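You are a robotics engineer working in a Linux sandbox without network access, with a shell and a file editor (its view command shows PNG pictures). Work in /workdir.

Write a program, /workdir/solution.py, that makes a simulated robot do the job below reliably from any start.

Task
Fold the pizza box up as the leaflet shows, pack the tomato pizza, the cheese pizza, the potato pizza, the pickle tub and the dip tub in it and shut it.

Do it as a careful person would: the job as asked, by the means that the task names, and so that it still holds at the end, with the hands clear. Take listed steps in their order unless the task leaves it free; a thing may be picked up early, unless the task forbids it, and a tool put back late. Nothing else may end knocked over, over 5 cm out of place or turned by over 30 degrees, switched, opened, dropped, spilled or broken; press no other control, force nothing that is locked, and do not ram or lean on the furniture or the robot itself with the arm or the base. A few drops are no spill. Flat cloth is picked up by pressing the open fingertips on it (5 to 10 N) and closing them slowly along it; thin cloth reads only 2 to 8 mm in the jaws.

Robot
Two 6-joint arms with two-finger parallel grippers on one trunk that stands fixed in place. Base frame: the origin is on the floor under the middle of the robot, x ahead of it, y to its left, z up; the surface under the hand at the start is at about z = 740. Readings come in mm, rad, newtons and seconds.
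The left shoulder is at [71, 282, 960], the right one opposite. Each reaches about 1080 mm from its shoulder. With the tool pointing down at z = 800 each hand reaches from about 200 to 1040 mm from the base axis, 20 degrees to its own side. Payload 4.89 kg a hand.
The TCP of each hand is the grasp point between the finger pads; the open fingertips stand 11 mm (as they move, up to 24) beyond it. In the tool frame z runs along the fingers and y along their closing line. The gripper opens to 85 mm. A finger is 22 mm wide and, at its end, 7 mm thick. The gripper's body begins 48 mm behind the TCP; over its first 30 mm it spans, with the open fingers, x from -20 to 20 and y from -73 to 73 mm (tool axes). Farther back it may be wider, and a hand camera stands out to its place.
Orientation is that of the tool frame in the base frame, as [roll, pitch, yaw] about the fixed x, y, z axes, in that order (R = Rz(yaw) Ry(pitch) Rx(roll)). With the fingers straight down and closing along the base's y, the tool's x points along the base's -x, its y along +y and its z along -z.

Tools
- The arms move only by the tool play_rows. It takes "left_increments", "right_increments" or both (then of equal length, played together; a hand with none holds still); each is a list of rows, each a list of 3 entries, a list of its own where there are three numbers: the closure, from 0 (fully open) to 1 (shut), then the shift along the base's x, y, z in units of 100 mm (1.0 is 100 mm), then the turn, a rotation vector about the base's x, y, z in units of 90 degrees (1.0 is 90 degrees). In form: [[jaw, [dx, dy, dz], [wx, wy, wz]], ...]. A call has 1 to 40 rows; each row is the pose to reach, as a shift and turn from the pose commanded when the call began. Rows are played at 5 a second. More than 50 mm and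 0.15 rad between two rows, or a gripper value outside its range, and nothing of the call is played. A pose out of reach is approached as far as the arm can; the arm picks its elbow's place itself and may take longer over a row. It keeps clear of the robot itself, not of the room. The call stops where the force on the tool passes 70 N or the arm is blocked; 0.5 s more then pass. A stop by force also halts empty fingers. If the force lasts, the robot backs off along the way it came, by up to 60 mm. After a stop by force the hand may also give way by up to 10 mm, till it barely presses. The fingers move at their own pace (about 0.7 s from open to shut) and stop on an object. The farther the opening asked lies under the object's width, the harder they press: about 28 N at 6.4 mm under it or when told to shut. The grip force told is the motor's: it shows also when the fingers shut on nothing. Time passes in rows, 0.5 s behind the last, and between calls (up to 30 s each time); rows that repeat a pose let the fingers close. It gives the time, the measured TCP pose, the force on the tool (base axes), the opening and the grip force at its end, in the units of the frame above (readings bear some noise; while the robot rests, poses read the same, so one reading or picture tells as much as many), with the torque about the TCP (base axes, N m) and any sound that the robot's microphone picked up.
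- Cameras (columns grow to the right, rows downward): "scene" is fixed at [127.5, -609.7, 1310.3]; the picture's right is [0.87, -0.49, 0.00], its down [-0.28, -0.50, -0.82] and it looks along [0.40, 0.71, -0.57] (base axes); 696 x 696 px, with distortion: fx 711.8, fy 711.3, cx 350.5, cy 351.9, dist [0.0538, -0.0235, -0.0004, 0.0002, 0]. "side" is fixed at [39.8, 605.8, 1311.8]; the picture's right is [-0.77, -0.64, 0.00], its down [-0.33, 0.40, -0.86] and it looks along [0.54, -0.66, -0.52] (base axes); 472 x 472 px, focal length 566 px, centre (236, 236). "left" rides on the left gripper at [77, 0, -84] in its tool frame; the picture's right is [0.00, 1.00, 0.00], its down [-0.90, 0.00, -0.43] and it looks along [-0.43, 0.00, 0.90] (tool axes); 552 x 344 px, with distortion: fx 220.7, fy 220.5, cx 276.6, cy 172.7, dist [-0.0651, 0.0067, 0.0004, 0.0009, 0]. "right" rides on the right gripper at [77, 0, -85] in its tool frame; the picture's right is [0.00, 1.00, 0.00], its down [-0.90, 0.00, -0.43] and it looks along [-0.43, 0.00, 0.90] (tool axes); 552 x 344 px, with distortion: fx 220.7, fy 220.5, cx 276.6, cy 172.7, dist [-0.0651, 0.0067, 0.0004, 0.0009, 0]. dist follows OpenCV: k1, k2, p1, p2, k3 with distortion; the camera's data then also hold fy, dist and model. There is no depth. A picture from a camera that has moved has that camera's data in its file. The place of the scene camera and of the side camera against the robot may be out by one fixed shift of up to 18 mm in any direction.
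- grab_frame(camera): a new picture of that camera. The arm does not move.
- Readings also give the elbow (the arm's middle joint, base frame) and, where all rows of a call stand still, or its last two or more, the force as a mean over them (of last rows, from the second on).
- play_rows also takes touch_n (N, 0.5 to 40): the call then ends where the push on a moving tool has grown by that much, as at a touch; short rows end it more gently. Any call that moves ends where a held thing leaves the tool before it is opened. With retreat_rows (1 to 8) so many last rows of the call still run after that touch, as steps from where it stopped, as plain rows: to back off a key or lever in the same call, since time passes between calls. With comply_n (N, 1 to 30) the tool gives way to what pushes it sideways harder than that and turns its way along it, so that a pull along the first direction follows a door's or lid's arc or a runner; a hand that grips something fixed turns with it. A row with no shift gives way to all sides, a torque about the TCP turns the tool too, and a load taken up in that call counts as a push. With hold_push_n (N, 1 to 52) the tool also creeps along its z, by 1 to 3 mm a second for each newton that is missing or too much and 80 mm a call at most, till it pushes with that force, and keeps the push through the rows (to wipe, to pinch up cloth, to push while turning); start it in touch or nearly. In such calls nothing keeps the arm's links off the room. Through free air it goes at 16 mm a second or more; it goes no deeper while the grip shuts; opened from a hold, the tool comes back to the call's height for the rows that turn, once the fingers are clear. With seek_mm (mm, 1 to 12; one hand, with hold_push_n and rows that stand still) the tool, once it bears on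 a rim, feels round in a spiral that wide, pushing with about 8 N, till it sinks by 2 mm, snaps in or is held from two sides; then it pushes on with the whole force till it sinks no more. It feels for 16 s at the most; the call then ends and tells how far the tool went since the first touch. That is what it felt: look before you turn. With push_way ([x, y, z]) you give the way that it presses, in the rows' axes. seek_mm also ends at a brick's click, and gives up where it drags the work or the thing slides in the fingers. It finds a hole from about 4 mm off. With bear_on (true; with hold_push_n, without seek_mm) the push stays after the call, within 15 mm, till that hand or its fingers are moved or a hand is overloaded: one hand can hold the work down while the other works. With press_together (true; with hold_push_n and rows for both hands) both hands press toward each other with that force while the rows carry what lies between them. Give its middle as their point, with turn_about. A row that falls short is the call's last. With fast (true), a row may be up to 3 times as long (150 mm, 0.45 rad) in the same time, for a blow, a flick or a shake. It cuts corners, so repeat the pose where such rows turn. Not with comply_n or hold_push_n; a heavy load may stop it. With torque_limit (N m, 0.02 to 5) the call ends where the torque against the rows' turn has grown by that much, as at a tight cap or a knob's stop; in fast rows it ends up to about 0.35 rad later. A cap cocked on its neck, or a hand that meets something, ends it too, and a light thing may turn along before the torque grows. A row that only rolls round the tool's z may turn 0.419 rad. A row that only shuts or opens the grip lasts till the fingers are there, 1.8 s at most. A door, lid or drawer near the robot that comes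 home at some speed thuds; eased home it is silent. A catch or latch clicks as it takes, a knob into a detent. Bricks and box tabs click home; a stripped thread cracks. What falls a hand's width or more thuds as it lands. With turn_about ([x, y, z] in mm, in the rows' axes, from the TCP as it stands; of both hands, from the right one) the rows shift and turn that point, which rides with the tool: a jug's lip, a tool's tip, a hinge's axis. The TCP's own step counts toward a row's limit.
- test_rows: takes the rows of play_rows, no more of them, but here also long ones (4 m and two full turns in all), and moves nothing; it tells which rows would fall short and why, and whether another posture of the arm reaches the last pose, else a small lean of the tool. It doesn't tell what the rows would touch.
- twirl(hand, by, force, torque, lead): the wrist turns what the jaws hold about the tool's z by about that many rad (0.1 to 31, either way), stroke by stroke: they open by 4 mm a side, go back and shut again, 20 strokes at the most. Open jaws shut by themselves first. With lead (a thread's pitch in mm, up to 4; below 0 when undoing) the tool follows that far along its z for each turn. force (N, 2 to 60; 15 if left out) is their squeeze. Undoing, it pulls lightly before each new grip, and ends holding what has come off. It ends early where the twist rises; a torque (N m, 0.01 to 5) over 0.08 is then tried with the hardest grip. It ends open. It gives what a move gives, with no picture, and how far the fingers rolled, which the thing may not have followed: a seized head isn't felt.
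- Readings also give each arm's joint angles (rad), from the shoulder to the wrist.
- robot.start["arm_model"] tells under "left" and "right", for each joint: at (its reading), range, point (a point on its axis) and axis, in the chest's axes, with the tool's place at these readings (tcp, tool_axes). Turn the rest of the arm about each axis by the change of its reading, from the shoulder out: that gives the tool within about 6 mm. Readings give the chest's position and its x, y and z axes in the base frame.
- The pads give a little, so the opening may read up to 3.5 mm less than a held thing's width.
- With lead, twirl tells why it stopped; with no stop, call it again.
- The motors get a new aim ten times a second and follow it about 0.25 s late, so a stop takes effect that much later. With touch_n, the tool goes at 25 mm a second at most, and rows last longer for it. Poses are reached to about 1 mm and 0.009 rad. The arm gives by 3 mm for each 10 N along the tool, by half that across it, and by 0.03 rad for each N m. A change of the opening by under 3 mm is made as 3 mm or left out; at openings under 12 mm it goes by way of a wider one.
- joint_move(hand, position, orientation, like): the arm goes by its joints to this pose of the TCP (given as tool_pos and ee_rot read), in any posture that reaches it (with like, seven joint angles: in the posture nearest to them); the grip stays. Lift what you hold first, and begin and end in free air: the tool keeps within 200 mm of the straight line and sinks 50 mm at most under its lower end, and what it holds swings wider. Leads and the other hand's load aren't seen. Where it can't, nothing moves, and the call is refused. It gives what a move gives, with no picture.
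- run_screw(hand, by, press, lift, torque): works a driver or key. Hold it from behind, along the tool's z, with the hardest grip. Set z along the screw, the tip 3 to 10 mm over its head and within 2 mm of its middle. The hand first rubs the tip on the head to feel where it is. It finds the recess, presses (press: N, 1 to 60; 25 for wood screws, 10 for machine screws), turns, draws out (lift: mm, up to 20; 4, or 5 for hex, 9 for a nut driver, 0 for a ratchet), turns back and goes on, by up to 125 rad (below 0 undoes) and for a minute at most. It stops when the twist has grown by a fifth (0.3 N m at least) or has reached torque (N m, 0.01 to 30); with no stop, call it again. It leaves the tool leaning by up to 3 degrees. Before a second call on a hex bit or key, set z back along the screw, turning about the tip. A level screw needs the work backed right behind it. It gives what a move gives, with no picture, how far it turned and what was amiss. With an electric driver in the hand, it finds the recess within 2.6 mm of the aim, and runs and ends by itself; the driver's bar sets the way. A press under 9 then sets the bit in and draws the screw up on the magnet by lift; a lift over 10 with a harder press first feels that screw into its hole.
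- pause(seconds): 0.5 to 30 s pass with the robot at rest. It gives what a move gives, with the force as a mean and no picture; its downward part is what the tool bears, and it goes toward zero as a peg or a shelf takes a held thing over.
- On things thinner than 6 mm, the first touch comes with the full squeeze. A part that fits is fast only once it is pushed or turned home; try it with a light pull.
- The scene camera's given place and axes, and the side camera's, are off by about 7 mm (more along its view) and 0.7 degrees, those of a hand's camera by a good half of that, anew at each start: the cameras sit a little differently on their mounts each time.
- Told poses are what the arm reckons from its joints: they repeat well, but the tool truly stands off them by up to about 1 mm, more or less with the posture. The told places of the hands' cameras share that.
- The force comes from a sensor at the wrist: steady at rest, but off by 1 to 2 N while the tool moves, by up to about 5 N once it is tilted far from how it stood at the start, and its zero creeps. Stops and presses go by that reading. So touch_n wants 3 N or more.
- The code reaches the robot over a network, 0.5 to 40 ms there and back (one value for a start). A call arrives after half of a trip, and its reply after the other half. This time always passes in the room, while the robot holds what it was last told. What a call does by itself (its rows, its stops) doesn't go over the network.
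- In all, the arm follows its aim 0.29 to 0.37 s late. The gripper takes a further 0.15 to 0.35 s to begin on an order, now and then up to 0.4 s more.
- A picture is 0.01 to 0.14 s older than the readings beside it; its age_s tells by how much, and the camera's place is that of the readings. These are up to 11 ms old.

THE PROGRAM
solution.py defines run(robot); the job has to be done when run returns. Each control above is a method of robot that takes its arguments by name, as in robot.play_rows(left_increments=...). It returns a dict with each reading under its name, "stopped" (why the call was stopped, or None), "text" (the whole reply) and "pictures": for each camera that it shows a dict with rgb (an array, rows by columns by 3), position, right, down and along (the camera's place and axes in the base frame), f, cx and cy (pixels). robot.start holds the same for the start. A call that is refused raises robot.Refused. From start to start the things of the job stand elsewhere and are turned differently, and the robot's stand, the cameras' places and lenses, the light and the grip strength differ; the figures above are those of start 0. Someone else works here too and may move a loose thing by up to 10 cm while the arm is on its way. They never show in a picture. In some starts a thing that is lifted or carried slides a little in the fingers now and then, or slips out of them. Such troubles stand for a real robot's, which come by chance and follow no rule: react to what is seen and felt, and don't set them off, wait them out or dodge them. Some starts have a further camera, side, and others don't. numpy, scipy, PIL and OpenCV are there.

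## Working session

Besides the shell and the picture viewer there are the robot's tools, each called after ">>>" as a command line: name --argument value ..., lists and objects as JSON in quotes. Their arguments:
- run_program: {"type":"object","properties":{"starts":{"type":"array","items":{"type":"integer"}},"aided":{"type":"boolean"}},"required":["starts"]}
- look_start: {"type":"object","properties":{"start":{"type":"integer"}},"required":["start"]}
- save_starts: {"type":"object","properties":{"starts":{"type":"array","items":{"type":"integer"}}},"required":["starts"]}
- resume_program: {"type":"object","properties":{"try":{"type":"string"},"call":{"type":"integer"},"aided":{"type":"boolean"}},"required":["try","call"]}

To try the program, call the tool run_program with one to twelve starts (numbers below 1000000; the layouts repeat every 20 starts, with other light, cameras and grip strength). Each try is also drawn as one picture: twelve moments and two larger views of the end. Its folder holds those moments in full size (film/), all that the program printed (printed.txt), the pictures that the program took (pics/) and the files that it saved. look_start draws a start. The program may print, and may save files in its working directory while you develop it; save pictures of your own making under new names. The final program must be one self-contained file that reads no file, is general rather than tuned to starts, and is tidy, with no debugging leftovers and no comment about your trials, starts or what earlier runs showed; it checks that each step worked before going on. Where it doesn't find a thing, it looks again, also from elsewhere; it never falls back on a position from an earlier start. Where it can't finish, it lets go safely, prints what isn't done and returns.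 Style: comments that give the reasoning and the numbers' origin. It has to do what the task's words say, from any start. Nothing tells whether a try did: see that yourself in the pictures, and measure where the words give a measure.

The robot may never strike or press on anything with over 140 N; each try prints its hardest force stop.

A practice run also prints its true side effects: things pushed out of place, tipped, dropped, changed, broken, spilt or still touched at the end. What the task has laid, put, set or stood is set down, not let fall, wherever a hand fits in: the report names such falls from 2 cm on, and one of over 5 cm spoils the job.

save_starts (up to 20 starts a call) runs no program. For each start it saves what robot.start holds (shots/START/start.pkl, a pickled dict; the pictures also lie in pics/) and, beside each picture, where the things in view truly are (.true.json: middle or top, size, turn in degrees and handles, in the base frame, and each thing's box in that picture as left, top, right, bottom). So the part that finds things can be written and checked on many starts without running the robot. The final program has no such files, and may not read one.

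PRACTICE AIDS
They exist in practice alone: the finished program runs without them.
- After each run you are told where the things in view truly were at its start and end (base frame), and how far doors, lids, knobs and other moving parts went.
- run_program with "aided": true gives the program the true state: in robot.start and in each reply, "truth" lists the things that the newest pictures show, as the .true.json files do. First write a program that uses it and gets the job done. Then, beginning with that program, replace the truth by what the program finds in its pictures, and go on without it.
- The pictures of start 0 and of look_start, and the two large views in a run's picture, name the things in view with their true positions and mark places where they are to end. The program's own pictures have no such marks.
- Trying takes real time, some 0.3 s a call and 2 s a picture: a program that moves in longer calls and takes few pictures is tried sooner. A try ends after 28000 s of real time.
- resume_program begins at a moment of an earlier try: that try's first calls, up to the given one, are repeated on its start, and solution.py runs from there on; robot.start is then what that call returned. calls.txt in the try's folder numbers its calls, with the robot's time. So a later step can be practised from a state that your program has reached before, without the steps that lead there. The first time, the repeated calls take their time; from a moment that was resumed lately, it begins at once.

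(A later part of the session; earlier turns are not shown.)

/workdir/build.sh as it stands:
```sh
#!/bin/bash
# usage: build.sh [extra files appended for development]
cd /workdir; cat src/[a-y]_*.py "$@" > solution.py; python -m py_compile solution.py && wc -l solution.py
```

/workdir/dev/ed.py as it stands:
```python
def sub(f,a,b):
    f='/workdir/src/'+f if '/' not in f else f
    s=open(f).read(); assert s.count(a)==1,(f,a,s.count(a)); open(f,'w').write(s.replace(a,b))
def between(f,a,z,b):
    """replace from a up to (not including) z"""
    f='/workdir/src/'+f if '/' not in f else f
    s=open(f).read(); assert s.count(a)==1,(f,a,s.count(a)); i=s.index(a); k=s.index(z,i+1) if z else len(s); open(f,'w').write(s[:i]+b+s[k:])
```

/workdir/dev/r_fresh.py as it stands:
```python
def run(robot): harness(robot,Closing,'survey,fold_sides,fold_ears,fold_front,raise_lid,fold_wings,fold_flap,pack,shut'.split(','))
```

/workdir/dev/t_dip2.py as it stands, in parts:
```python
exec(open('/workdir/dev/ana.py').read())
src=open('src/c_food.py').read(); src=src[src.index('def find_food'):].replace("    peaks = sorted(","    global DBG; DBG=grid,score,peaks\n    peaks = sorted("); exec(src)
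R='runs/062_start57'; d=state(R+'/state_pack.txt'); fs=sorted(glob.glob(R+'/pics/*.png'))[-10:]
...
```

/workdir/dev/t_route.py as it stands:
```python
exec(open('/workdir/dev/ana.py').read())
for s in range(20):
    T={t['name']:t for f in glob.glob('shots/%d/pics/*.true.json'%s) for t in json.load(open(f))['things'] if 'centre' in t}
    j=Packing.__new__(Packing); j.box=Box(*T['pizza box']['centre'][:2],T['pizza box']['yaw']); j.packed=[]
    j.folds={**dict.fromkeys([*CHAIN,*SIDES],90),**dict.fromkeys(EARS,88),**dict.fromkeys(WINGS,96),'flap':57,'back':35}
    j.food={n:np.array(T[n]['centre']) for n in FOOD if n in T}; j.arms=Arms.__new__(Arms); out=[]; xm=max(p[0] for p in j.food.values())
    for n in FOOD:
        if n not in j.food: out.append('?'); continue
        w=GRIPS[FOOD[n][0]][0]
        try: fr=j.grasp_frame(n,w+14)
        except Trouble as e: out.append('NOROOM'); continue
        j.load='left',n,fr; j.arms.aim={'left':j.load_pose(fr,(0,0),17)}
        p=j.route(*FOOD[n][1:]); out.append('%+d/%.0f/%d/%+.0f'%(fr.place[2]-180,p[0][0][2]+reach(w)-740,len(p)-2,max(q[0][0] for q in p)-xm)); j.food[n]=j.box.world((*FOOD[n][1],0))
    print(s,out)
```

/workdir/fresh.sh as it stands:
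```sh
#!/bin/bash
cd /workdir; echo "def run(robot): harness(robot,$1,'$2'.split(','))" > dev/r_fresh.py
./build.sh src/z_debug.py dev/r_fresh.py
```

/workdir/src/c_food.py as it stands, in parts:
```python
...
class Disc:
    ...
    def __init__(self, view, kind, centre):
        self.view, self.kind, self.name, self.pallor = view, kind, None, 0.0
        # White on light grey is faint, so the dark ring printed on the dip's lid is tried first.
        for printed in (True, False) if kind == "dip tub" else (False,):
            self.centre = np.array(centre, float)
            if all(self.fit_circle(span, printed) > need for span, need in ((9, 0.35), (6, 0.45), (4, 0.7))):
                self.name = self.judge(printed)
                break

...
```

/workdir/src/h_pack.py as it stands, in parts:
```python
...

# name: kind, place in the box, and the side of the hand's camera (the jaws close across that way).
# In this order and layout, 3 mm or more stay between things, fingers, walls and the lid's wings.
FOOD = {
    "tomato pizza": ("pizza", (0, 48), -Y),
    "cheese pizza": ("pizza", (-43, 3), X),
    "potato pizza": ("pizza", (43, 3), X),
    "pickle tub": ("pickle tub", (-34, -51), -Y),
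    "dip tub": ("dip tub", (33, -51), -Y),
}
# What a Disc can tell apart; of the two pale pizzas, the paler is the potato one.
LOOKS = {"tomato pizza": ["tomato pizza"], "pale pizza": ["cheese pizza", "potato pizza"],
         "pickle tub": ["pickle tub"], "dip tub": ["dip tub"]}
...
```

```bash
cd /workdir; cat dev/t_inbox.py; echo ------; cat dev/t_name.py; echo -----; cat dev/ana.py; echo ----; cat dev/ed.py; ls runs | tail -12; nproc
```

```text
exec(open('/workdir/dev/ana.py').read())
ims=[]; errs={}
for R in sorted(glob.glob('runs/071_*'))+sys.argv[1:]:
    d=state(R+'/state_pack.txt'); calls=[l.split()[-1] for l in open(R+'/calls.txt')]
    fs=[f for f in sorted(glob.glob(R+'/pics/*.png')) if '/000_' not in f]; line=''
    for l in open(R+'/log.txt'):
        m=re.match(r'(\d+) \d+ SPOT (\w+ \w+) .* true \[(.*?)\]',l)
        if not m: continue
        c=np.array(m.group(3).split(),float); kind=FOOD[m.group(2)][0]
        f=fs[sum(x=='grab_frame' for x in calls[:int(m.group(1))])-1]; h=f.split('_')[-1][:-4]; v=View(load(f),h,d['mounts'][h])
        if c[2]<752: continue
        D=Disc(v,kind,[c[0]+1,c[1]-1,743+KINDS[kind][1]]); e=apart(D.centre,c); sh=D.fit_circle(4,False)
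        if kind=='pizza' or not D.name: line+=' %s %s %.1f/%.2f'%(m.group(2)[:3],'ok' if D.name else 'NO',e,sh)
        if not D.name:
            x,y=np.int32(v.project(c+[0,0,8])); ims.append(cv2.resize(v.rgb[max(y-55,0):y+55,x-55:x+55].astype(np.uint8),None,fx=2,fy=2))
    print(R[-7:],line)
if ims: save('pics/v.png',tile(ims,4))
------
exec(open('/workdir/dev/ana.py').read())
import time
for R in sys.argv[1:]:
    R='runs/'+R; d=state(R+'/state_pack.txt'); fs=sorted(glob.glob(R+'/pics/*.png'))
    j=Packing.__new__(Packing); j.food={}; j.packed=[]
    views=[];seen=[]; t=time.time()
    for f in fs:
        p=load(f); h=f.split('_')[-1][:-4]
        if h not in HANDS or abs(p['position'][2]-(TABLE+290+84))>5 or '/000' in f: continue
        if any(np.linalg.norm(v.told-p['position'])<5 for v in views): break
        v=View(p,h,d['mounts'][h]); views.append(v); seen+=[x for k in KINDS for x in find_food(v,k,(p['position'][0]+127,0),500)]
        if len(views)%2==0:
            fd=j.name_food(views,seen)
            if len(fd)==5: break
    T={t['name']:np.array(t['centre']) for f in glob.glob('shots/%d/pics/*.true.json'%(int(R.split('start')[1])))+glob.glob('shots/%d/*.true.json'%(int(R.split('start')[1]))) for t in (lambda a:a['things'] if isinstance(a,dict) else a)(json.load(open(f))) if 'centre' in t}
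    pal={n[:3]:np.round([x.pallor for x in seen if x.name=='pale pizza' and apart(x.centre,fd[n])<10],2) for n in fd if n[:3] in('che','pot')}
    print(R,len(views),'%.1fs'%(time.time()-t),{n[:3]:round(apart(fd[n],T[n]),1) if n in T else '?' for n in fd},pal)
-----
"""helpers: load the program's library + a run's pictures"""
import sys,json,glob,pickle,base64,re
exec(''.join(open(f).read() for f in sorted(glob.glob('/workdir/src/[a-y]_*.py'))))
exec(open('/workdir/dev/vis.py').read())
np.set_printoptions(precision=2,suppress=True,linewidth=200)
def state(f): return pickle.loads(base64.b64decode(open(f).read().split('\n')[1]))
----
def sub(f,a,b):
    f='/workdir/src/'+f if '/' not in f else f
    s=open(f).read(); assert s.count(a)==1,(f,a,s.count(a)); open(f,'w').write(s.replace(a,b))
def between(f,a,z,b):
    """replace from a up to (not including) z"""
    f='/workdir/src/'+f if '/' not in f else f
    s=open(f).read(); assert s.count(a)==1,(f,a,s.count(a)); i=s.index(a); k=s.index(z,i+1) if z else len(s); open(f,'w').write(s[:i]+b+s[k:])
067_start7
068_start7
069_start7
070_start7
071_start18
071_start20
071_start31
071_start33
071_start35
071_start42
071_start57
071_start64
2
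```

```bash
cd /workdir; cat > dev/e1.py <<'E'
exec(open('/workdir/dev/ed.py').read())
between('h_pack.py','# name: kind, place in the box','# What a Disc can','''# name: kind, place in the box, and the side of the hand's camera (the jaws close across that way).
# In this order and layout, 3 mm or more stay between things, fingers, walls and the lid's wings.
# The food comes from the far side, so with the near side filled first none passes over another.
FOOD = {
    "tomato pizza": ("pizza", (43, 3), X),
    "cheese pizza": ("pizza", (0, 48), -Y),
    "potato pizza": ("pizza", (-43, 3), X),
    "pickle tub": ("pickle tub", (33, -51), -Y),
    "dip tub": ("dip tub", (-34, -51), -Y),
}
''')
sub('c_food.py','((9, 0.35), (6, 0.45), (4, 0.7))','((9, 0.35), (6, 0.45), (4, 0.6))')
E
python dev/e1.py; python dev/t_route.py; python dev/t_inbox.py; python dev/t_name.py 071_start{18,20,31,33,35,42,57,64}; grep -h "SPOT dip\|slipped" runs/071_start64/log.txt | cut -c1-160
```

```text
0 ['+0/110/0/-24', '+0/110/0/-63', '+0/110/0/-45', '+0/116/0/+0', '+0/116/0/-117']
1 ['+0/110/0/+0', '+0/110/0/-6', '+0/110/0/-2', '+0/116/0/-38', '+0/116/1/+0']
2 ['+0/110/0/-8', '+0/110/0/-38', '+0/110/1/+0', '+0/116/0/-52', '+0/132/2/-62']
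3 ['+0/110/0/-8', '+0/110/0/+0', '+0/126/1/-127', '+0/116/0/-29', '+0/116/0/-19']
4 ['+0/110/0/-16', '+0/110/1/+0', '+0/110/0/-18', '+0/116/0/-61', '+45/116/0/-25']
5 ['+0/110/0/-76', '+0/110/0/-96', '+0/110/0/+0', '+0/116/0/-28', '+30/132/1/-27']
6 ['+0/110/0/+0', '-30/110/1/-37', '+0/126/1/-16', '+0/116/0/-47', '+0/132/2/-54']
7 ['+0/110/0/-41', '+0/110/1/-1', '+0/126/1/+0', '+0/116/0/-13', '+0/132/2/-3']
8 ['+0/110/0/-5', '+0/110/0/-60', '+0/110/0/-36', '+0/116/0/+0', '+0/116/1/-30']
9 ['+0/110/0/-13', '+0/110/0/+0', '+0/110/0/-51', '+0/116/0/-39', '+0/116/1/-94']
10 ['+0/110/0/-89', '+0/110/0/-87', '+0/110/0/-53', '+0/116/0/+0', '+0/116/0/-173']
11 ['+0/110/0/-21', '+0/110/0/-74', '+0/110/0/-123', '+0/116/0/+0', '+0/116/0/-70']
12 ['+0/110/0/+0', '+0/110/0/-32', '+0/110/0/-18', '+0/116/0/-29', '+0/116/0/-105']
13 ['+0/110/0/-29', '+0/110/0/+0', '+0/110/0/-32', '+0/116/0/-30', '+0/116/0/-123']
14 ['+0/110/0/-19', '+0/110/0/+0', '+0/110/0/-70', '+0/116/0/-75', '+0/116/0/-102']
15 ['+0/110/0/-62', '+0/110/0/-78', '+0/110/0/-37', '+0/116/0/-37', '+0/116/0/+0']
16 ['+0/110/0/-44', '+0/110/0/-12', '+0/110/0/-42', '+0/116/0/+0', '+0/116/0/-19']
17 ['+0/110/0/-10', '+0/110/0/+0', '+0/110/0/-16', '+0/116/0/-72', '+0/116/0/-110']
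18 ['+0/110/0/-118', '+0/110/0/+0', '+0/110/0/-112', '+0/116/0/-102', '+0/116/0/-107']
19 ['+0/110/0/-64', '+0/110/0/+0', '+0/110/0/-2', '+0/116/0/-51', '+30/132/1/-58']
start18  tom ok 1.9/0.80 che ok 0.5/0.96 pot ok 0.8/0.83
start20  tom ok 0.6/0.83 che ok 1.8/1.00 pot ok 0.1/0.84
start31  tom ok 2.1/0.84 che ok 0.7/0.68 pot ok 1.0/0.84
start33  tom ok 0.6/0.88 che ok 0.5/0.96 pot ok 1.4/0.80
start35  tom ok 1.5/0.88 che ok 1.7/0.84 pot ok 1.0/0.76
start42  tom ok 1.4/0.92 che ok 1.9/0.96 pot ok 1.3/0.88
start57  tom ok 2.1/0.83 che ok 1.8/0.92 pot ok 1.1/0.80
start64  tom ok 2.3/0.79 che ok 2.8/0.68 pot ok 2.6/0.76
runs/071_start18 2 4.8s {'tom': np.float64(0.6), 'che': np.float64(0.4), 'pot': np.float64(1.1), 'pic': np.float64(0.9), 'dip': np.float64(1.9)} {'che': array([-0.06, -0.1 ], dtype=float32), 'pot': array([0.12, 0.16], dtype=float32)}
runs/071_start20 2 4.8s {'tom': np.float64(1.9), 'che': np.float64(0.3), 'pot': np.float64(1.4), 'pic': np.float64(0.7), 'dip': np.float64(2.4)} {'che': array([-0.05, -0.01], dtype=float32), 'pot': array([0.1 , 0.12], dtype=float32)}
runs/071_start31 2 4.5s {'tom': np.float64(1.1), 'che': np.float64(0.5), 'pot': np.float64(0.7), 'pic': np.float64(0.6), 'dip': np.float64(1.1)} {'che': array([ 0.01, -0.04], dtype=float32), 'pot': array([0.15, 0.13], dtype=float32)}
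runs/071_start33 2 4.8s {'tom': np.float64(2.1), 'che': np.float64(1.4), 'pot': np.float64(2.1), 'pic': np.float64(1.4), 'dip': np.float64(1.7)} {'che': array([-0.04, -0.08], dtype=float32), 'pot': array([0.15, 0.11], dtype=float32)}
runs/071_start35 2 4.9s {'tom': np.float64(1.8), 'che': np.float64(0.5), 'pot': np.float64(1.7), 'pic': np.float64(0.6), 'dip': np.float64(1.0)} {'che': array([-0.03, -0.06], dtype=float32), 'pot': array([0.16, 0.14], dtype=float32)}
runs/071_start42 4 9.6s {'tom': np.float64(1.2), 'che': np.float64(1.4), 'pot': np.float64(0.6), 'pic': np.float64(0.7), 'dip': np.float64(0.3)} {'che': array([-0.05, -0.02, -0.11], dtype=float32), 'pot': array([0.12, 0.12, 0.09, 0.13], dtype=float32)}
runs/071_start57 4 8.8s {'tom': np.float64(0.5), 'che': np.float64(0.5), 'pot': np.float64(0.6), 'pic': np.float64(1.0), 'dip': np.float64(0.4)} {'che': array([ 0.02, -0.03,  0.05, -0.01], dtype=float32), 'pot': array([0.23, 0.2 , 0.27, 0.21], dtype=float32)}
runs/071_start64 2 4.8s {'tom': np.float64(1.1), 'che': np.float64(3.7), 'pot': np.float64(0.3), 'pic': np.float64(0.9), 'dip': np.float64(2.3)} {'che': array([-0.02,  0.04], dtype=float32), 'pot': array([0.18, 0.23], dtype=float32)}
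304 550 SPOT dip tub dip tub [ 764.9 -139.7] true [ 765. -143.  750.] box [-187.   218.3   10. ] {'tilt': 0}
306 551 SPOT dip tub dip tub [ 764.6 -139.8] true [ 765. -143.  750.] box [-187.   218.3   10. ] {'tilt': 0}
329 590 SPOT dip tub dip tub [724.8  28.8] true [724.  30. 750.] box [-151.    44.5   10. ] {'tilt': 0}
331 591 SPOT dip tub dip tub [725.4  28.6] true [724.  30. 750.] box [-151.    44.5   10. ] {'tilt': 0}
343 611 SPOT dip tub dip tub [537.3 119.4] true [538. 121. 753.] box [ 32.2 -52.   13. ] {'tilt': 0}
```

```bash
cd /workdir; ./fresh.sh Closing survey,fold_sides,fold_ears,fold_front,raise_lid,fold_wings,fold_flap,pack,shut
```

```text
1778 solution.py
```

>>> run_program --starts '[80,81,82,83,84,85,86,87,88,89,90,91]' --aided true

```text
start 80: the program ran to its end; ended at 635 s after 331 calls; force stops 0; side effects: none; picture: runs/072_start80/film.png
truly, at the start (base frame, mm): pizza box middle [463.0, 76.0, 741.0], turned 148.0 degrees; tomato pizza middle [693.0, 111.0, 750.0], turned 94.0 degrees; pizza box inside top [462.0, 75.0, 743.0], turned 148.0 degrees; cheese pizza middle [654.0, 22.0, 750.0], turned 177.0 degrees; potato pizza middle [672.0, -62.0, 750.0], turned 176.0 degrees; pickle tub middle [717.0, 243.0, 750.0], turned 5.0 degrees; dip tub middle [600.0, -226.0, 750.0], turned 106.0 degrees; pizza box inner wall middle [553.0, 222.0, 741.0], turned to 0.0 degrees (shut 90.0, open 0.0); small croquette middle [470.0, -365.0, 759.0], turned -90.0 degrees; pizza box wall top middle [538.0, 199.0, 741.0], turned to -0.0 degrees (shut 90.0, open 0.0); pizza box front wall middle [524.0, 175.0, 741.0], turned to -0.0 degrees (shut 90.0, open 0.0); pizza box left lid wing middle [428.0, -173.0, 741.0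], turned to 0.0 degrees (shut 90.0, open 0.0); pizza box right front ear middle [430.0, 235.0, 741.0], turned to -0.0 degrees (shut 90.0, open 0.0); pizza box left back ear middle [497.0, -80.0, 741.0], turned to 0.0 degrees (shut 90.0, open 0.0); chicken bite middle [392.0, -360.0, 758.0], turned -90.0 degrees; pizza box left front ear middle [619.0, 118.0, 741.0], turned to -0.0 degrees (shut 90.0, open 0.0)
truly, at the end (base frame, mm): pizza box middle [463.0, 79.0, 741.0], turned 172.0 degrees; tomato pizza middle [420.0, 81.0, 753.0], turned 86.0 degrees; pizza box inside top [462.0, 78.0, 743.0], turned 172.0 degrees; cheese pizza middle [457.0, 31.0, 753.0], turned 65.0 degrees; potato pizza middle [506.0, 70.0, 753.0], turned 168.0 degrees; pickle tub middle [438.0, 134.0, 753.0], turned -93.0 degrees; dip tub middle [502.0, 124.0, 753.0], turned 8.0 degrees; pizza box wall top middle [475.0, 167.0, 791.0], turned to 88.3 degrees (shut 90.0, open 0.0); pizza box front wall middle [475.0, 170.0, 766.0], turned to 89.4 degrees (shut 90.0, open 0.0); pizza box back wall middle [450.0, -13.0, 766.0], turned to 87.4 degrees (shut 90.0, open 0.0); pizza box lid flap middle [474.0, 159.0, 770.0], turned to 86.9 degrees (shut 90.0, open 0.0); pizza box inner wall middle [474.0, 163.0, 767.0], turned to 90.8 degrees (shut 90.0, open 0.0); pizza box right front ear middle [418.0, 175.0, 766.0], turned to 89.6 degrees (shut 90.0, open 0.0); pizza box left front ear middle [532.0, 159.0, 766.0], turned to 89.6 degrees (shut 90.0, open 0.0); pizza box left back ear middle [509.0, -17.0, 766.0], turned to 89.4 degrees (shut 90.0, open 0.0); pizza box right back ear middle [392.0, 0.0, 766.0], turned to 89.4 degrees (shut 90.0, open 0.0)
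truly, parts that move: pizza box inner wall turns from 90 (shut) to 0 (open) degrees: 0 at the start, 0 to 107.9 on the way, 90.8 at the end; pizza box wall top turns from 90 (shut) to 0 (open) degrees: -0 at the start, -0 to 97.8 on the way, 88.3 at the end; pizza box front wall turns from 90 (shut) to 0 (open) degrees: -0 at the start, -0 to 90.5 on the way, 89.4 at the end; pizza box left lid wing turns from 90 (shut) to 0 (open) degrees: 0 at the start, 0 to 172 on the way, 94.1 at the end; pizza box right front ear turns from 90 (shut) to 0 (open) degrees: -0 at the start, -71.5 to 90.2 on the way, 89.6 at the end; pizza box left back ear turns from 90 (shut) to 0 (open) degrees: 0 at the start, -68.8 to 90 on the way, 89.4 at the end; pizza box left front ear turns from 90 (shut) to 0 (open) degrees: -0 at the start, -68.9 to 90.3 on the way, 89.6 at the end; pizza box right side turns from 90 (shut) to 0 (open) degrees: 0 at the start, 0 to 158.7 on the way, 89.9 at the end
ALL DONE 331 calls

start 81: the program ran to its end; ended at 639 s after 344 calls; force stops 0; side effects: none; picture: runs/072_start81/film.png
truly, at the start (base frame, mm): pizza box middle [446.0, 108.0, 741.0], turned -175.0 degrees; tomato pizza middle [715.0, 140.0, 750.0], turned 161.0 degrees; pizza box inside top [446.0, 106.0, 743.0], turned -175.0 degrees; cheese pizza middle [709.0, 32.0, 750.0], turned 150.0 degrees; potato pizza middle [713.0, -93.0, 750.0], turned 161.0 degrees; pickle tub middle [677.0, 241.0, 750.0], turned 35.0 degrees; dip tub middle [715.0, -184.0, 750.0], turned -140.0 degrees; pizza box left lid wing middle [565.0, -114.0, 741.0], turned to 0.0 degrees (shut 90.0, open 0.0); pizza box lid middle [464.0, -119.0, 741.0], turned to 0.0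 degrees (shut 90.0, open 0.0); pizza box lid flap middle [473.0, -225.0, 741.0], turned to 0.0 degrees (shut 90.0, open 0.0); pizza box left front ear middle [547.0, 234.0, 741.0], turned to -0.0 degrees (shut 90.0, open 0.0); pizza box left back ear middle [566.0, 1.0, 741.0], turned to 0.0 degrees (shut 90.0, open 0.0); pizza box back wall middle [455.0, -8.0, 741.0], turned to -0.0 degrees (shut 90.0, open 0.0); pizza box right lid wing middle [364.0, -130.0, 741.0], turned to 0.0 degrees (shut 90.0, open 0.0); pizza box left side middle [557.0, 117.0, 741.0], turned to 0.0 degrees (shut 90.0, open 0.0); pizza box inner wall middle [433.0, 279.0, 741.0], turned to 0.0 degrees (shut 90.0, open 0.0)
truly, at the end (base frame, mm): pizza box middle [447.0, 106.0, 741.0], turned -177.0 degrees; tomato pizza middle [403.0, 101.0, 753.0], turned 164.0 degrees; pizza box inside top [447.0, 104.0, 743.0], turned -177.0 degrees; cheese pizza middle [450.0, 58.0, 753.0], turned 82.0 degrees; potato pizza middle [490.0, 105.0, 753.0], turned 164.0 degrees; pickle tub middle [412.0, 156.0, 753.0], turned -53.0 degrees; dip tub middle [479.0, 158.0, 753.0], turned 134.0 degrees; pizza box wall top middle [442.0, 194.0, 791.0], turned to 87.1 degrees (shut 90.0, open 0.0); pizza box front wall middle [442.0, 198.0, 766.0], turned to 89.4 degrees (shut 90.0, open 0.0); pizza box lid flap middle [443.0, 186.0, 770.0], turned to 87.0 degrees (shut 90.0, open 0.0); pizza box back wall middle [451.0, 13.0, 766.0], turned to 87.4 degrees (shut 90.0, open 0.0); pizza box inner wall middle [443.0, 191.0, 767.0], turned to 92.0 degrees (shut 90.0, open 0.0); pizza box right front ear middle [385.0, 191.0, 766.0], turned to 89.6 degrees (shut 90.0, open 0.0); pizza box left front ear middle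 [500.0, 197.0, 766.0], turned to 89.6 degrees (shut 90.0, open 0.0); pizza box right back ear middle [392.0, 15.0, 766.0], turned to 89.4 degrees (shut 90.0, open 0.0); pizza box left back ear middle [510.0, 20.0, 766.0], turned to 89.4 degrees (shut 90.0, open 0.0)
truly, parts that move: pizza box left lid wing turns from 90 (shut) to 0 (open) degrees: 0 at the start, 0 to 172 on the way, 93.8 at the end; pizza box lid turns from 90 (shut) to 0 (open) degrees: 0 at the start, -0.2 to 92.7 on the way, 92.7 at the end; pizza box lid flap turns from 90 (shut) to 0 (open) degrees: 0 at the start, -1.5 to 98.7 on the way, 87 at the end; pizza box left front ear turns from 90 (shut) to 0 (open) degrees: -0 at the start, -69.6 to 90.7 on the way, 89.6 at the end; pizza box left back ear turns from 90 (shut) to 0 (open) degrees: 0 at the start, -69.6 to 90 on the way, 89.4 at the end; pizza box back wall turns from 90 (shut) to 0 (open) degrees: -0 at the start, -0 to 90.5 on the way, 87.4 at the end; pizza box right lid wing turns from 90 (shut) to 0 (open) degrees: 0 at the start, 0 to 172 on the way, 94.5 at the end; pizza box left side turns from 90 (shut) to 0 (open) degrees: 0 at the start, 0 to 158.1 on the way, 89.9 at the end
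ALL DONE 344 calls

start 82: the program ran to its end; ended at 677 s after 353 calls; force stops 0; side effects: none; picture: runs/072_start82/film.png
truly, at the start (base frame, mm): pizza box middle [527.0, 181.0, 741.0], turned -173.0 degrees; tomato pizza middle [766.0, 62.0, 750.0], turned 146.0 degrees; pizza box inside top [527.0, 179.0, 743.0], turned -173.0 degrees; cheese pizza middle [736.0, 246.0, 750.0], turned -105.0 degrees; potato pizza middle [774.0, -49.0, 750.0], turned -147.0 degrees; pickle tub middle [722.0, 147.0, 750.0], turned 159.0 degrees; dip tub middle [645.0, -249.0, 750.0], turned -90.0 degrees; pizza box lid flap middle [569.0, -150.0, 741.0], turned to 0.0 degrees (shut 90.0, open 0.0); small croquette middle [520.0, -365.0, 759.0], turned -90.0 degrees; pizza box lid middle [556.0, -45.0, 741.0], turned to 0.0 degrees (shut 90.0, open 0.0); pizza box left front ear middle [623.0, 311.0, 741.0], turned to -0.0 degrees (shut 90.0, open 0.0); pizza box left lid wing middle [656.0, -35.0, 741.0], turned to 0.0 degrees (shut 90.0, open 0.0); pizza box inner wall middle [506.0, 351.0, 741.0], turned to 0.0 degrees (shut 90.0, open 0.0); chicken bite middle [442.0, -360.0, 758.0], turned -90.0 degrees; pizza box wall top middle [509.0, 324.0, 741.0], turned to -0.0 degrees (shut 90.0, open 0.0); pizza box right lid wing middle [456.0, -61.0, 741.0], turned to 0.0 degrees (shut 90.0, open 0.0)
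truly, at the end (base frame, mm): pizza box middle [528.0, 177.0, 741.0], turned -173.0 degrees; tomato pizza middle [484.0, 168.0, 753.0], turned 153.0 degrees; pizza box inside top [528.0, 175.0, 743.0], turned -173.0 degrees; cheese pizza middle [533.0, 128.0, 753.0], turned 173.0 degrees; potato pizza middle [569.0, 179.0, 753.0], turned -139.0 degrees; pickle tub middle [488.0, 221.0, 753.0], turned 77.0 degrees; dip tub middle [554.0, 231.0, 753.0], turned -173.0 degrees; pizza box wall top middle [517.0, 265.0, 791.0], turned to 87.3 degrees (shut 90.0, open 0.0); pizza box front wall middle [516.0, 268.0, 766.0], turned to 89.4 degrees (shut 90.0, open 0.0); pizza box back wall middle [539.0, 85.0, 766.0], turned to 87.5 degrees (shut 90.0, open 0.0); pizza box lid flap middle [518.0, 257.0, 769.0], turned to 86.7 degrees (shut 90.0, open 0.0); pizza box inner wall middle [517.0, 261.0, 767.0], turned to 91.8 degrees (shut 90.0, open 0.0); pizza box right front ear middle [460.0, 258.0, 766.0], turned to 89.6 degrees (shut 90.0, open 0.0); pizza box left front ear middle [574.0, 272.0, 766.0], turned to 89.6 degrees (shut 90.0, open 0.0); pizza box right back ear middle [480.0, 82.0, 766.0], turned to 89.4 degrees (shut 90.0, open 0.0); pizza box left back ear middle [597.0, 96.0, 766.0], turned to 89.4 degrees (shut 90.0, open 0.0)
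truly, parts that move: pizza box lid flap turns from 90 (shut) to 0 (open) degrees: 0 at the start, -2.4 to 101.7 on the way, 86.7 at the end; pizza box lid turns from 90 (shut) to 0 (open) degrees: 0 at the start, -1.5 to 92.9 on the way, 92.9 at the end; pizza box left front ear turns from 90 (shut) to 0 (open) degrees: -0 at the start, -69.5 to 90.4 on the way, 89.6 at the end; pizza box left lid wing turns from 90 (shut) to 0 (open) degrees: 0 at the start, 0 to 172 on the way, 94.1 at the end; pizza box inner wall turns from 90 (shut) to 0 (open) degrees: 0 at the start, 0 to 109 on the way, 91.8 at the end; pizza box wall top turns from 90 (shut) to 0 (open) degrees: -0 at the start, -0 to 97.7 on the way, 87.3 at the end; pizza box right lid wing turns from 90 (shut) to 0 (open) degrees: 0 at the start, 0 to 172 on the way, 94.2 at the end; pizza box right side turns from 90 (shut) to 0 (open) degrees: 0 at the start, 0 to 159 on the way, 89.9 at the end
ALL DONE 353 calls

start 83: the program ran to its end; ended at 599 s after 330 calls; force stops 0; side effects: none; picture: runs/072_start83/film.png
truly, at the start (base frame, mm): pizza box middle [550.0, -67.0, 741.0], turned 174.0 degrees; tomato pizza middle [810.0, 115.0, 750.0], turned 43.0 degrees; pizza box inside top [550.0, -69.0, 743.0], turned 174.0 degrees; cheese pizza middle [818.0, -146.0, 750.0], turned 156.0 degrees; potato pizza middle [691.0, -403.0, 750.0], turned -111.0 degrees; pickle tub middle [789.0, -29.0, 750.0], turned -7.0 degrees; dip tub middle [799.0, -315.0, 750.0], turned 50.0 degrees; pizza box lid middle [527.0, -293.0, 741.0], turned to 0.0 degrees (shut 90.0, open 0.0); pizza box left lid wing middle [627.0, -307.0, 741.0], turned to 0.0 degrees (shut 90.0,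 open 0.0); pizza box back wall middle [538.0, -183.0, 741.0], turned to -0.0 degrees (shut 90.0, open 0.0); pizza box right lid wing middle [426.0, -286.0, 741.0], turned to 0.0 degrees (shut 90.0, open 0.0); pizza box lid flap middle [516.0, -399.0, 741.0], turned to 0.0 degrees (shut 90.0, open 0.0); pizza box left back ear middle [649.0, -194.0, 741.0], turned to 0.0 degrees (shut 90.0, open 0.0); pizza box right back ear middle [428.0, -171.0, 741.0], turned to 0.0 degrees (shut 90.0, open 0.0); pizza box inner wall middle [568.0, 104.0, 741.0], turned to 0.0 degrees (shut 90.0, open 0.0); pizza box wall top middle [565.0, 76.0, 741.0], turned to -0.0 degrees (shut 90.0, open 0.0)
truly, at the end (base frame, mm): pizza box middle [551.0, -66.0, 741.0], turned 174.0 degrees; tomato pizza middle [508.0, -66.0, 753.0], turned 37.0 degrees; pizza box inside top [550.0, -68.0, 743.0], turned 174.0 degrees; cheese pizza middle [547.0, -116.0, 753.0], turned 60.0 degrees; potato pizza middle [593.0, -75.0, 753.0], turned -117.0 degrees; pickle tub middle [523.0, -14.0, 753.0], turned -103.0 degrees; dip tub middle [590.0, -19.0, 753.0], turned -45.0 degrees; pizza box wall top middle [559.0, 22.0, 791.0], turned to 87.6 degrees (shut 90.0, open 0.0); pizza box front wall middle [560.0, 25.0, 766.0], turned to 89.4 degrees (shut 90.0, open 0.0); pizza box back wall middle [541.0, -158.0, 766.0], turned to 87.5 degrees (shut 90.0, open 0.0); pizza box lid flap middle [559.0, 14.0, 769.0], turned to 86.7 degrees (shut 90.0, open 0.0); pizza box inner wall middle [559.0, 18.0, 767.0], turned to 91.6 degrees (shut 90.0, open 0.0); pizza box right front ear middle [502.0, 27.0, 766.0], turned to 89.6 degrees (shut 90.0, open 0.0); pizza box left front ear middle [616.0, 16.0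, 766.0], turned to 89.6 degrees (shut 90.0, open 0.0); pizza box left back ear middle [601.0, -160.0, 766.0], turned to 89.4 degrees (shut 90.0, open 0.0); pizza box right back ear middle [483.0, -148.0, 766.0], turned to 89.4 degrees (shut 90.0, open 0.0)
truly, parts that move: pizza box lid turns from 90 (shut) to 0 (open) degrees: 0 at the start, -0.3 to 93 on the way, 93 at the end; pizza box left lid wing turns from 90 (shut) to 0 (open) degrees: 0 at the start, 0 to 172 on the way, 93.6 at the end; pizza box back wall turns from 90 (shut) to 0 (open) degrees: -0 at the start, -0 to 90.5 on the way, 87.5 at the end; pizza box right lid wing turns from 90 (shut) to 0 (open) degrees: 0 at the start, 0 to 172 on the way, 94.2 at the end; pizza box lid flap turns from 90 (shut) to 0 (open) degrees: 0 at the start, -1.8 to 105.2 on the way, 86.7 at the end; pizza box left back ear turns from 90 (shut) to 0 (open) degrees: 0 at the start, -68.4 to 90 on the way, 89.4 at the end; pizza box right back ear turns from 90 (shut) to 0 (open) degrees: 0 at the start, -70.4 to 90 on the way, 89.4 at the end; pizza box inner wall turns from 90 (shut) to 0 (open) degrees: 0 at the start, 0 to 108.8 on the way, 91.6 at the end
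ALL DONE 330 calls

start 84: the program ran to its end; ended at 620 s after 326 calls; force stops 0; side effects: none; picture: runs/072_start84/film.png
truly, at the start (base frame, mm): pizza box middle [573.0, 74.0, 741.0], turned -179.0 degrees; tomato pizza middle [774.0, 33.0, 750.0], turned 125.0 degrees; pizza box inside top [573.0, 72.0, 743.0], turned -179.0 degrees; cheese pizza middle [790.0, -258.0, 750.0], turned 56.0 degrees; potato pizza middle [772.0, 156.0, 750.0], turned 110.0 degrees; pickle tub middle [729.0, 255.0, 750.0], turned -178.0 degrees; dip tub middle [765.0, -143.0, 750.0], turned 103.0 degrees; pizza box inner wall middle [569.0, 245.0, 741.0], turned to 0.0 degrees (shut 90.0, open 0.0); pizza box wall top middle [569.0, 218.0, 741.0], turned to -0.0 degrees (shut 90.0, open 0.0); pizza box left lid wing middle [679.0, -154.0, 741.0], turned to 0.0 degrees (shut 90.0, open 0.0); pizza box front wall middle [570.0, 190.0, 741.0], turned to -0.0 degrees (shut 90.0, open 0.0); pizza box right front ear middle [459.0, 188.0, 741.0], turned to -0.0 degrees (shut 90.0, open 0.0); pizza box lid flap middle [581.0, -260.0, 741.0], turned to 0.0 degrees (shut 90.0, open 0.0); pizza box lid middle [578.0, -154.0, 741.0], turned to 0.0 degrees (shut 90.0, open 0.0); pizza box left front ear middle [681.0, 194.0, 741.0], turned to -0.0 degrees (shut 90.0, open 0.0); pizza box left back ear middle [687.0, -39.0, 741.0], turned to 0.0 degrees (shut 90.0, open 0.0)
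truly, at the end (base frame, mm): pizza box middle [572.0, 76.0, 741.0], turned -178.0 degrees; tomato pizza middle [528.0, 71.0, 753.0], turned 127.0 degrees; pizza box inside top [572.0, 74.0, 743.0], turned -178.0 degrees; cheese pizza middle [574.0, 26.0, 753.0], turned -32.0 degrees; potato pizza middle [614.0, 74.0, 753.0], turned 112.0 degrees; pickle tub middle [537.0, 126.0, 753.0], turned 94.0 degrees; dip tub middle [603.0, 128.0, 753.0], turned -30.0 degrees; pizza box wall top middle [569.0, 164.0, 791.0], turned to 87.4 degrees (shut 90.0, open 0.0); pizza box front wall middle [569.0, 168.0, 766.0], turned to 89.4 degrees (shut 90.0, open 0.0); pizza box lid flap middle [569.0, 156.0, 769.0], turned to 86.7 degrees (shut 90.0, open 0.0); pizza box inner wall middle [569.0, 160.0, 767.0], turned to 91.8 degrees (shut 90.0, open 0.0); pizza box back wall middle [575.0, -17.0, 766.0], turned to 87.5 degrees (shut 90.0, open 0.0); pizza box right front ear middle [512.0, 162.0, 766.0], turned to 89.6 degrees (shut 90.0, open 0.0); pizza box left front ear middle [626.0, 166.0, 766.0], turned to 89.6 degrees (shut 90.0, open 0.0); pizza box right back ear middle [516.0, -15.0, 766.0], turned to 89.4 degrees (shut 90.0, open 0.0); pizza box left back ear middle [634.0, -11.0, 766.0], turned to 89.4 degrees (shut 90.0, open 0.0)
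truly, parts that move: pizza box inner wall turns from 90 (shut) to 0 (open) degrees: 0 at the start, 0 to 108.4 on the way, 91.8 at the end; pizza box wall top turns from 90 (shut) to 0 (open) degrees: -0 at the start, -0 to 97.7 on the way, 87.4 at the end; pizza box left lid wing turns from 90 (shut) to 0 (open) degrees: 0 at the start, 0 to 172 on the way, 94 at the end; pizza box front wall turns from 90 (shut) to 0 (open) degrees: -0 at the start, -0.1 to 90.5 on the way, 89.4 at the end; pizza box right front ear turns from 90 (shut) to 0 (open) degrees: -0 at the start, -72.2 to 90.2 on the way, 89.6 at the end; pizza box lid flap turns from 90 (shut) to 0 (open) degrees: 0 at the start, -7 to 101.7 on the way, 86.7 at the end; pizza box lid turns from 90 (shut) to 0 (open) degrees: 0 at the start, -0.2 to 93 on the way, 93 at the end; pizza box left front ear turns from 90 (shut) to 0 (open) degrees: -0 at the start, -68.9 to 90.5 on the way, 89.6 at the end
ALL DONE 326 calls

start 85: the program ran to its end; ended at 703 s after 370 calls; force stops 0; side effects: none; picture: runs/072_start85/film.png
truly, at the start (base frame, mm): pizza box middle [507.0, 94.0, 741.0], turned -165.0 degrees; tomato pizza middle [696.0, 180.0, 750.0], turned 115.0 degrees; pizza box inside top [507.0, 92.0, 743.0], turned -165.0 degrees; cheese pizza middle [676.0, 277.0, 750.0], turned -91.0 degrees; potato pizza middle [772.0, -50.0, 750.0], turned -148.0 degrees; pickle tub middle [744.0, 32.0, 750.0], turned -11.0 degrees; dip tub middle [745.0, -145.0, 750.0], turned -101.0 degrees; pizza box lid flap middle [595.0, -228.0, 741.0], turned to 0.0 degrees (shut 90.0, open 0.0); pizza box lid middle [567.0, -126.0, 741.0], turned to 0.0 degrees (shut 90.0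, open 0.0); small croquette middle [520.0, -365.0, 759.0], turned -90.0 degrees; pizza box left lid wing middle [665.0, -102.0, 741.0], turned to 0.0 degrees (shut 90.0, open 0.0); pizza box right lid wing middle [470.0, -155.0, 741.0], turned to 0.0 degrees (shut 90.0, open 0.0); chicken bite middle [442.0, -360.0, 758.0], turned -90.0 degrees; sauce tub middle [632.0, -470.0, 755.0], turned -90.0 degrees; glazed rib middle [520.0, -465.0, 758.0], turned -90.0 degrees; pizza box back wall middle [538.0, -19.0, 741.0], turned to -0.0 degrees (shut 90.0, open 0.0)
truly, at the end (base frame, mm): pizza box middle [506.0, 98.0, 741.0], turned -165.0 degrees; tomato pizza middle [465.0, 85.0, 753.0], turned 131.0 degrees; pizza box inside top [507.0, 97.0, 743.0], turned -165.0 degrees; cheese pizza middle [520.0, 52.0, 753.0], turned 147.0 degrees; potato pizza middle [547.0, 108.0, 753.0], turned -132.0 degrees; pickle tub middle [460.0, 140.0, 753.0], turned -85.0 degrees; dip tub middle [524.0, 158.0, 753.0], turned 151.0 degrees; pizza box wall top middle [483.0, 184.0, 791.0], turned to 87.3 degrees (shut 90.0, open 0.0); pizza box front wall middle [482.0, 187.0, 766.0], turned to 89.4 degrees (shut 90.0, open 0.0); pizza box back wall middle [531.0, 9.0, 766.0], turned to 87.4 degrees (shut 90.0, open 0.0); pizza box lid flap middle [485.0, 176.0, 770.0], turned to 86.9 degrees (shut 90.0, open 0.0); pizza box inner wall middle [484.0, 180.0, 767.0], turned to 91.9 degrees (shut 90.0, open 0.0); pizza box right front ear middle [428.0, 169.0, 766.0], turned to 89.6 degrees (shut 90.0, open 0.0); pizza box left front ear middle [539.0, 199.0, 766.0], turned to 89.6 degrees (shut 90.0, open 0.0); pizza box right back ear middle [472.0, -3.0, 766.0], turned to 89.4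 degrees (shut 90.0, open 0.0); pizza box left back ear middle [586.0, 28.0, 766.0], turned to 89.4 degrees (shut 90.0, open 0.0)
truly, parts that move: pizza box lid flap turns from 90 (shut) to 0 (open) degrees: 0 at the start, -1.9 to 99.6 on the way, 86.9 at the end; pizza box lid turns from 90 (shut) to 0 (open) degrees: 0 at the start, -1.5 to 92.8 on the way, 92.8 at the end; pizza box left lid wing turns from 90 (shut) to 0 (open) degrees: 0 at the start, 0 to 172 on the way, 94.7 at the end; pizza box right lid wing turns from 90 (shut) to 0 (open) degrees: 0 at the start, 0 to 172 on the way, 93.9 at the end; pizza box back wall turns from 90 (shut) to 0 (open) degrees: -0 at the start, -0 to 90.5 on the way, 87.4 at the end; pizza box front wall turns from 90 (shut) to 0 (open) degrees: -0 at the start, -0.1 to 90.5 on the way, 89.4 at the end; pizza box wall top turns from 90 (shut) to 0 (open) degrees: -0 at the start, -0 to 97.7 on the way, 87.3 at the end; pizza box right front ear turns from 90 (shut) to 0 (open) degrees: -0 at the start, -71.1 to 90.3 on the way, 89.6 at the end
While trying to pack the cheese pizza: the cheese pizza slipped out.
ALL DONE 370 calls

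start 86: the program ran to its end; ended at 683 s after 361 calls; force stops 0; side effects: none; picture: runs/072_start86/film.png
truly, at the start (base frame, mm): pizza box middle [509.0, 21.0, 741.0], turned -170.0 degrees; tomato pizza middle [765.0, 108.0, 750.0], turned 124.0 degrees; pizza box inside top [510.0, 20.0, 743.0], turned -170.0 degrees; cheese pizza middle [728.0, -128.0, 750.0], turned 83.0 degrees; potato pizza middle [749.0, -264.0, 750.0], turned 123.0 degrees; pickle tub middle [718.0, -27.0, 750.0], turned 129.0 degrees; dip tub middle [611.0, -398.0, 750.0], turned 17.0 degrees; pizza box left front ear middle [599.0, 156.0, 741.0], turned to -0.0 degrees (shut 90.0, open 0.0); pizza box wall top middle [485.0, 163.0, 741.0], turned to -0.0 degrees (shut 90.0, open 0.0); pizza box front wall middle [490.0, 136.0, 741.0], turned to -0.0 degrees (shut 90.0, open 0.0); pizza box inner wall middle [480.0, 190.0, 741.0], turned to 0.0 degrees (shut 90.0, open 0.0); pizza box left side middle [619.0, 40.0, 741.0], turned to 0.0 degrees (shut 90.0, open 0.0); pizza box lid flap middle [565.0, -308.0, 741.0], turned to 0.0 degrees (shut 90.0, open 0.0); pizza box right lid wing middle [448.0, -223.0, 741.0], turned to 0.0 degrees (shut 90.0, open 0.0); pizza box lid middle [548.0, -203.0, 741.0], turned to 0.0 degrees (shut 90.0, open 0.0); small croquette middle [520.0, -515.0, 759.0], turned -90.0 degrees
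truly, at the end (base frame, mm): pizza box middle [508.0, 24.0, 741.0], turned -170.0 degrees; tomato pizza middle [466.0, 14.0, 753.0], turned 134.0 degrees; pizza box inside top [508.0, 22.0, 743.0], turned -170.0 degrees; cheese pizza middle [515.0, -23.0, 753.0], turned 19.0 degrees; potato pizza middle [548.0, 30.0, 753.0], turned 134.0 degrees; pickle tub middle [465.0, 69.0, 753.0], turned 50.0 degrees; dip tub middle [530.0, 80.0, 753.0], turned -63.0 degrees; pizza box wall top middle [493.0, 111.0, 791.0], turned to 86.7 degrees (shut 90.0, open 0.0); pizza box front wall middle [493.0, 115.0, 766.0], turned to 89.4 degrees (shut 90.0, open 0.0); pizza box back wall middle [523.0, -67.0, 766.0], turned to 87.5 degrees (shut 90.0, open 0.0); pizza box lid flap middle [495.0, 103.0, 769.0], turned to 86.7 degrees (shut 90.0, open 0.0); pizza box inner wall middle [494.0, 108.0, 767.0], turned to 92.5 degrees (shut 90.0, open 0.0); pizza box right front ear middle [437.0, 102.0, 766.0], turned to 89.6 degrees (shut 90.0, open 0.0); pizza box left front ear middle [550.0, 121.0, 766.0], turned to 89.6 degrees (shut 90.0, open 0.0); pizza box right back ear middle [464.0, -73.0, 766.0], turned to 89.4 degrees (shut 90.0, open 0.0); pizza box left back ear middle [581.0, -53.0, 766.0], turned to 89.4 degrees (shut 90.0, open 0.0)
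truly, parts that move: pizza box left front ear turns from 90 (shut) to 0 (open) degrees: -0 at the start, -70.1 to 92.8 on the way, 89.6 at the end; pizza box wall top turns from 90 (shut) to 0 (open) degrees: -0 at the start, -0 to 97.7 on the way, 86.7 at the end; pizza box front wall turns from 90 (shut) to 0 (open) degrees: -0 at the start, -0 to 90.6 on the way, 89.4 at the end; pizza box inner wall turns from 90 (shut) to 0 (open) degrees: 0 at the start, 0 to 108.6 on the way, 92.5 at the end; pizza box left side turns from 90 (shut) to 0 (open) degrees: 0 at the start, 0 to 158.2 on the way, 90.1 at the end; pizza box lid flap turns from 90 (shut) to 0 (open) degrees: 0 at the start, -1.3 to 105.7 on the way, 86.7 at the end; pizza box right lid wing turns from 90 (shut) to 0 (open) degrees: 0 at the start, 0 to 172 on the way, 93.2 at the end; pizza box lid turns from 90 (shut) to 0 (open) degrees: 0 at the start, -1.5 to 93 on the way, 93 at the end
While trying to pack the tomato pizza: the tomato pizza is not seen in its place.
ALL DONE 361 calls

start 87: the program ran to its end; ended at 631 s after 338 calls; force stops 0; side effects: none; picture: runs/072_start87/film.png
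truly, at the start (base frame, mm): pizza box middle [486.0, 135.0, 741.0], turned -156.0 degrees; tomato pizza middle [719.0, 156.0, 750.0], turned 158.0 degrees; pizza box inside top [487.0, 133.0, 743.0], turned -156.0 degrees; cheese pizza middle [759.0, 45.0, 750.0], turned 160.0 degrees; potato pizza middle [760.0, -153.0, 750.0], turned 118.0 degrees; pickle tub middle [747.0, 258.0, 750.0], turned -144.0 degrees; dip tub middle [684.0, -278.0, 750.0], turned 135.0 degrees; small croquette middle [520.0, -365.0, 759.0], turned -90.0 degrees; pizza box lid flap middle [620.0, -171.0, 741.0], turned to 0.0 degrees (shut 90.0, open 0.0); chicken bite middle [442.0, -360.0, 758.0], turned -90.0 degrees; potato rack middle [652.0, 575.0, 765.0], turned -90.0 degrees; pizza box right lid wing middle [486.0, -117.0, 741.0], turned to 0.0 degrees (shut 90.0, open 0.0); cheese potato price card middle [832.0, 518.0, 781.0], turned -90.0 degrees; card holder middle [831.0, 633.0, 811.0], turned -90.0 degrees; sauce tub middle [632.0, -470.0, 755.0], turned -90.0 degrees; pizza box lid middle [577.0, -73.0, 741.0], turned to 0.0 degrees (shut 90.0, open 0.0)
truly, at the end (base frame, mm): pizza box middle [483.0, 137.0, 741.0], turned -156.0 degrees; tomato pizza middle [445.0, 115.0, 753.0], turned -178.0 degrees; pizza box inside top [484.0, 135.0, 743.0], turned -156.0 degrees; cheese pizza middle [503.0, 91.0, 753.0], turned 94.0 degrees; potato pizza middle [524.0, 151.0, 753.0], turned 143.0 degrees; pickle tub middle [432.0, 170.0, 753.0], turned 150.0 degrees; dip tub middle [494.0, 196.0, 753.0], turned 69.0 degrees; pizza box wall top middle [448.0, 218.0, 791.0], turned to 87.0 degrees (shut 90.0, open 0.0); pizza box front wall middle [447.0, 221.0, 766.0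], turned to 89.4 degrees (shut 90.0, open 0.0); pizza box back wall middle [520.0, 52.0, 766.0], turned to 87.5 degrees (shut 90.0, open 0.0); pizza box inner wall middle [450.0, 214.0, 767.0], turned to 92.2 degrees (shut 90.0, open 0.0); pizza box lid flap middle [451.0, 210.0, 769.0], turned to 86.6 degrees (shut 90.0, open 0.0); pizza box right front ear middle [396.0, 195.0, 766.0], turned to 89.6 degrees (shut 90.0, open 0.0); pizza box left front ear middle [501.0, 241.0, 766.0], turned to 89.6 degrees (shut 90.0, open 0.0); pizza box left back ear middle [573.0, 79.0, 766.0], turned to 89.4 degrees (shut 90.0, open 0.0); pizza box right back ear middle [465.0, 32.0, 766.0], turned to 89.4 degrees (shut 90.0, open 0.0)
truly, parts that move: pizza box lid flap turns from 90 (shut) to 0 (open) degrees: 0 at the start, -4 to 100.7 on the way, 86.6 at the end; pizza box right lid wing turns from 90 (shut) to 0 (open) degrees: 0 at the start, 0 to 172 on the way, 94 at the end; pizza box lid turns from 90 (shut) to 0 (open) degrees: 0 at the start, -1.6 to 93.1 on the way, 93.1 at the end; pizza box front wall turns from 90 (shut) to 0 (open) degrees: -0 at the start, -0 to 90.5 on the way, 89.4 at the end; pizza box wall top turns from 90 (shut) to 0 (open) degrees: -0 at the start, -0 to 97.6 on the way, 87 at the end; pizza box right front ear turns from 90 (shut) to 0 (open) degrees: -0 at the start, -72 to 90.1 on the way, 89.6 at the end; pizza box inner wall turns from 90 (shut) to 0 (open) degrees: 0 at the start, 0 to 105.8 on the way, 92.2 at the end; pizza box right side turns from 90 (shut) to 0 (open) degrees: 0 at the start, 0 to 158.8 on the way, 89.8 at the end
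ALL DONE 338 calls

start 88: the program ran to its end; ended at 686 s after 367 calls; force stops 0; side effects: none; picture: runs/072_start88/film.png
truly, at the start (base frame, mm): pizza box middle [503.0, 153.0, 741.0], turned 175.0 degrees; tomato pizza middle [727.0, 132.0, 750.0], turned -112.0 degrees; pizza box inside top [503.0, 151.0, 743.0], turned 175.0 degrees; cheese pizza middle [672.0, 30.0, 750.0], turned 130.0 degrees; potato pizza middle [696.0, -85.0, 750.0], turned 173.0 degrees; pickle tub middle [732.0, 279.0, 750.0], turned 56.0 degrees; dip tub middle [702.0, -190.0, 750.0], turned 122.0 degrees; cheese potato price card middle [782.0, 518.0, 781.0], turned -90.0 degrees; pizza box left lid wing middle [584.0, -85.0, 741.0], turned to 0.0 degrees (shut 90.0, open 0.0); pizza box lid flap middle [474.0, -179.0, 741.0], turned to 0.0 degrees (shut 90.0, open 0.0); pizza box left front ear middle [624.0, 260.0, 741.0], turned to -0.0 degrees (shut 90.0, open 0.0); card holder middle [781.0, 633.0, 811.0], turned -90.0 degrees; pizza box lid middle [483.0, -73.0, 741.0], turned to 0.0 degrees (shut 90.0, open 0.0); potato rack middle [602.0, 575.0, 765.0], turned -90.0 degrees; pizza box inner wall middle [518.0, 324.0, 741.0], turned to 0.0 degrees (shut 90.0, open 0.0); pizza box wall top middle [516.0, 297.0, 741.0], turned to -0.0 degrees (shut 90.0, open 0.0)
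truly, at the end (base frame, mm): pizza box middle [503.0, 153.0, 741.0], turned 173.0 degrees; tomato pizza middle [459.0, 155.0, 753.0], turned -118.0 degrees; pizza box inside top [502.0, 152.0, 743.0], turned 173.0 degrees; cheese pizza middle [498.0, 106.0, 753.0], turned 33.0 degrees; potato pizza middle [546.0, 144.0, 753.0], turned 166.0 degrees; pickle tub middle [477.0, 208.0, 753.0], turned -41.0 degrees; dip tub middle [543.0, 197.0, 753.0], turned 25.0 degrees; pizza box wall top middle [513.0, 241.0, 791.0], turned to 87.4 degrees (shut 90.0, open 0.0); pizza box front wall middle [513.0, 245.0, 766.0], turned to 89.4 degrees (shut 90.0, open 0.0); pizza box back wall middle [492.0, 61.0, 766.0], turned to 87.4 degrees (shut 90.0, open 0.0); pizza box lid flap middle [512.0, 233.0, 771.0], turned to 87.1 degrees (shut 90.0, open 0.0); pizza box inner wall middle [512.0, 237.0, 767.0], turned to 91.8 degrees (shut 90.0, open 0.0); pizza box left front ear middle [570.0, 234.0, 766.0], turned to 89.6 degrees (shut 90.0, open 0.0); pizza box right front ear middle [456.0, 248.0, 766.0], turned to 89.6 degrees (shut 90.0, open 0.0); pizza box right back ear middle [434.0, 72.0, 766.0], turned to 89.4 degrees (shut 90.0, open 0.0); pizza box left back ear middle [551.0, 59.0, 766.0], turned to 89.4 degrees (shut 90.0, open 0.0)
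truly, parts that move: pizza box left lid wing turns from 90 (shut) to 0 (open) degrees: 0 at the start, 0 to 172 on the way, 94.1 at the end; pizza box lid flap turns from 90 (shut) to 0 (open) degrees: 0 at the start, -1.9 to 100.1 on the way, 87.1 at the end; pizza box left front ear turns from 90 (shut) to 0 (open) degrees: -0 at the start, -68.3 to 93 on the way, 89.6 at the end; pizza box lid turns from 90 (shut) to 0 (open) degrees: 0 at the start, -1.5 to 92.5 on the way, 92.5 at the end; pizza box inner wall turns from 90 (shut) to 0 (open) degrees: 0 at the start, 0 to 107.2 on the way, 91.8 at the end; pizza box wall top turns from 90 (shut) to 0 (open) degrees: -0 at the start, -0 to 97.7 on the way, 87.4 at the end; pizza box right side turns from 90 (shut) to 0 (open) degrees: 0 at the start, 0 to 159 on the way, 89.9 at the end; pizza box right front ear turns from 90 (shut) to 0 (open) degrees: -0 at the start, -72.5 to 90.2 on the way, 89.6 at the end
While trying to pack the tomato pizza: the tomato pizza is not seen in its place.
ALL DONE 367 calls

start 89: the program ran to its end; ended at 660 s after 355 calls; force stops 0; side effects: none; picture: runs/072_start89/film.png
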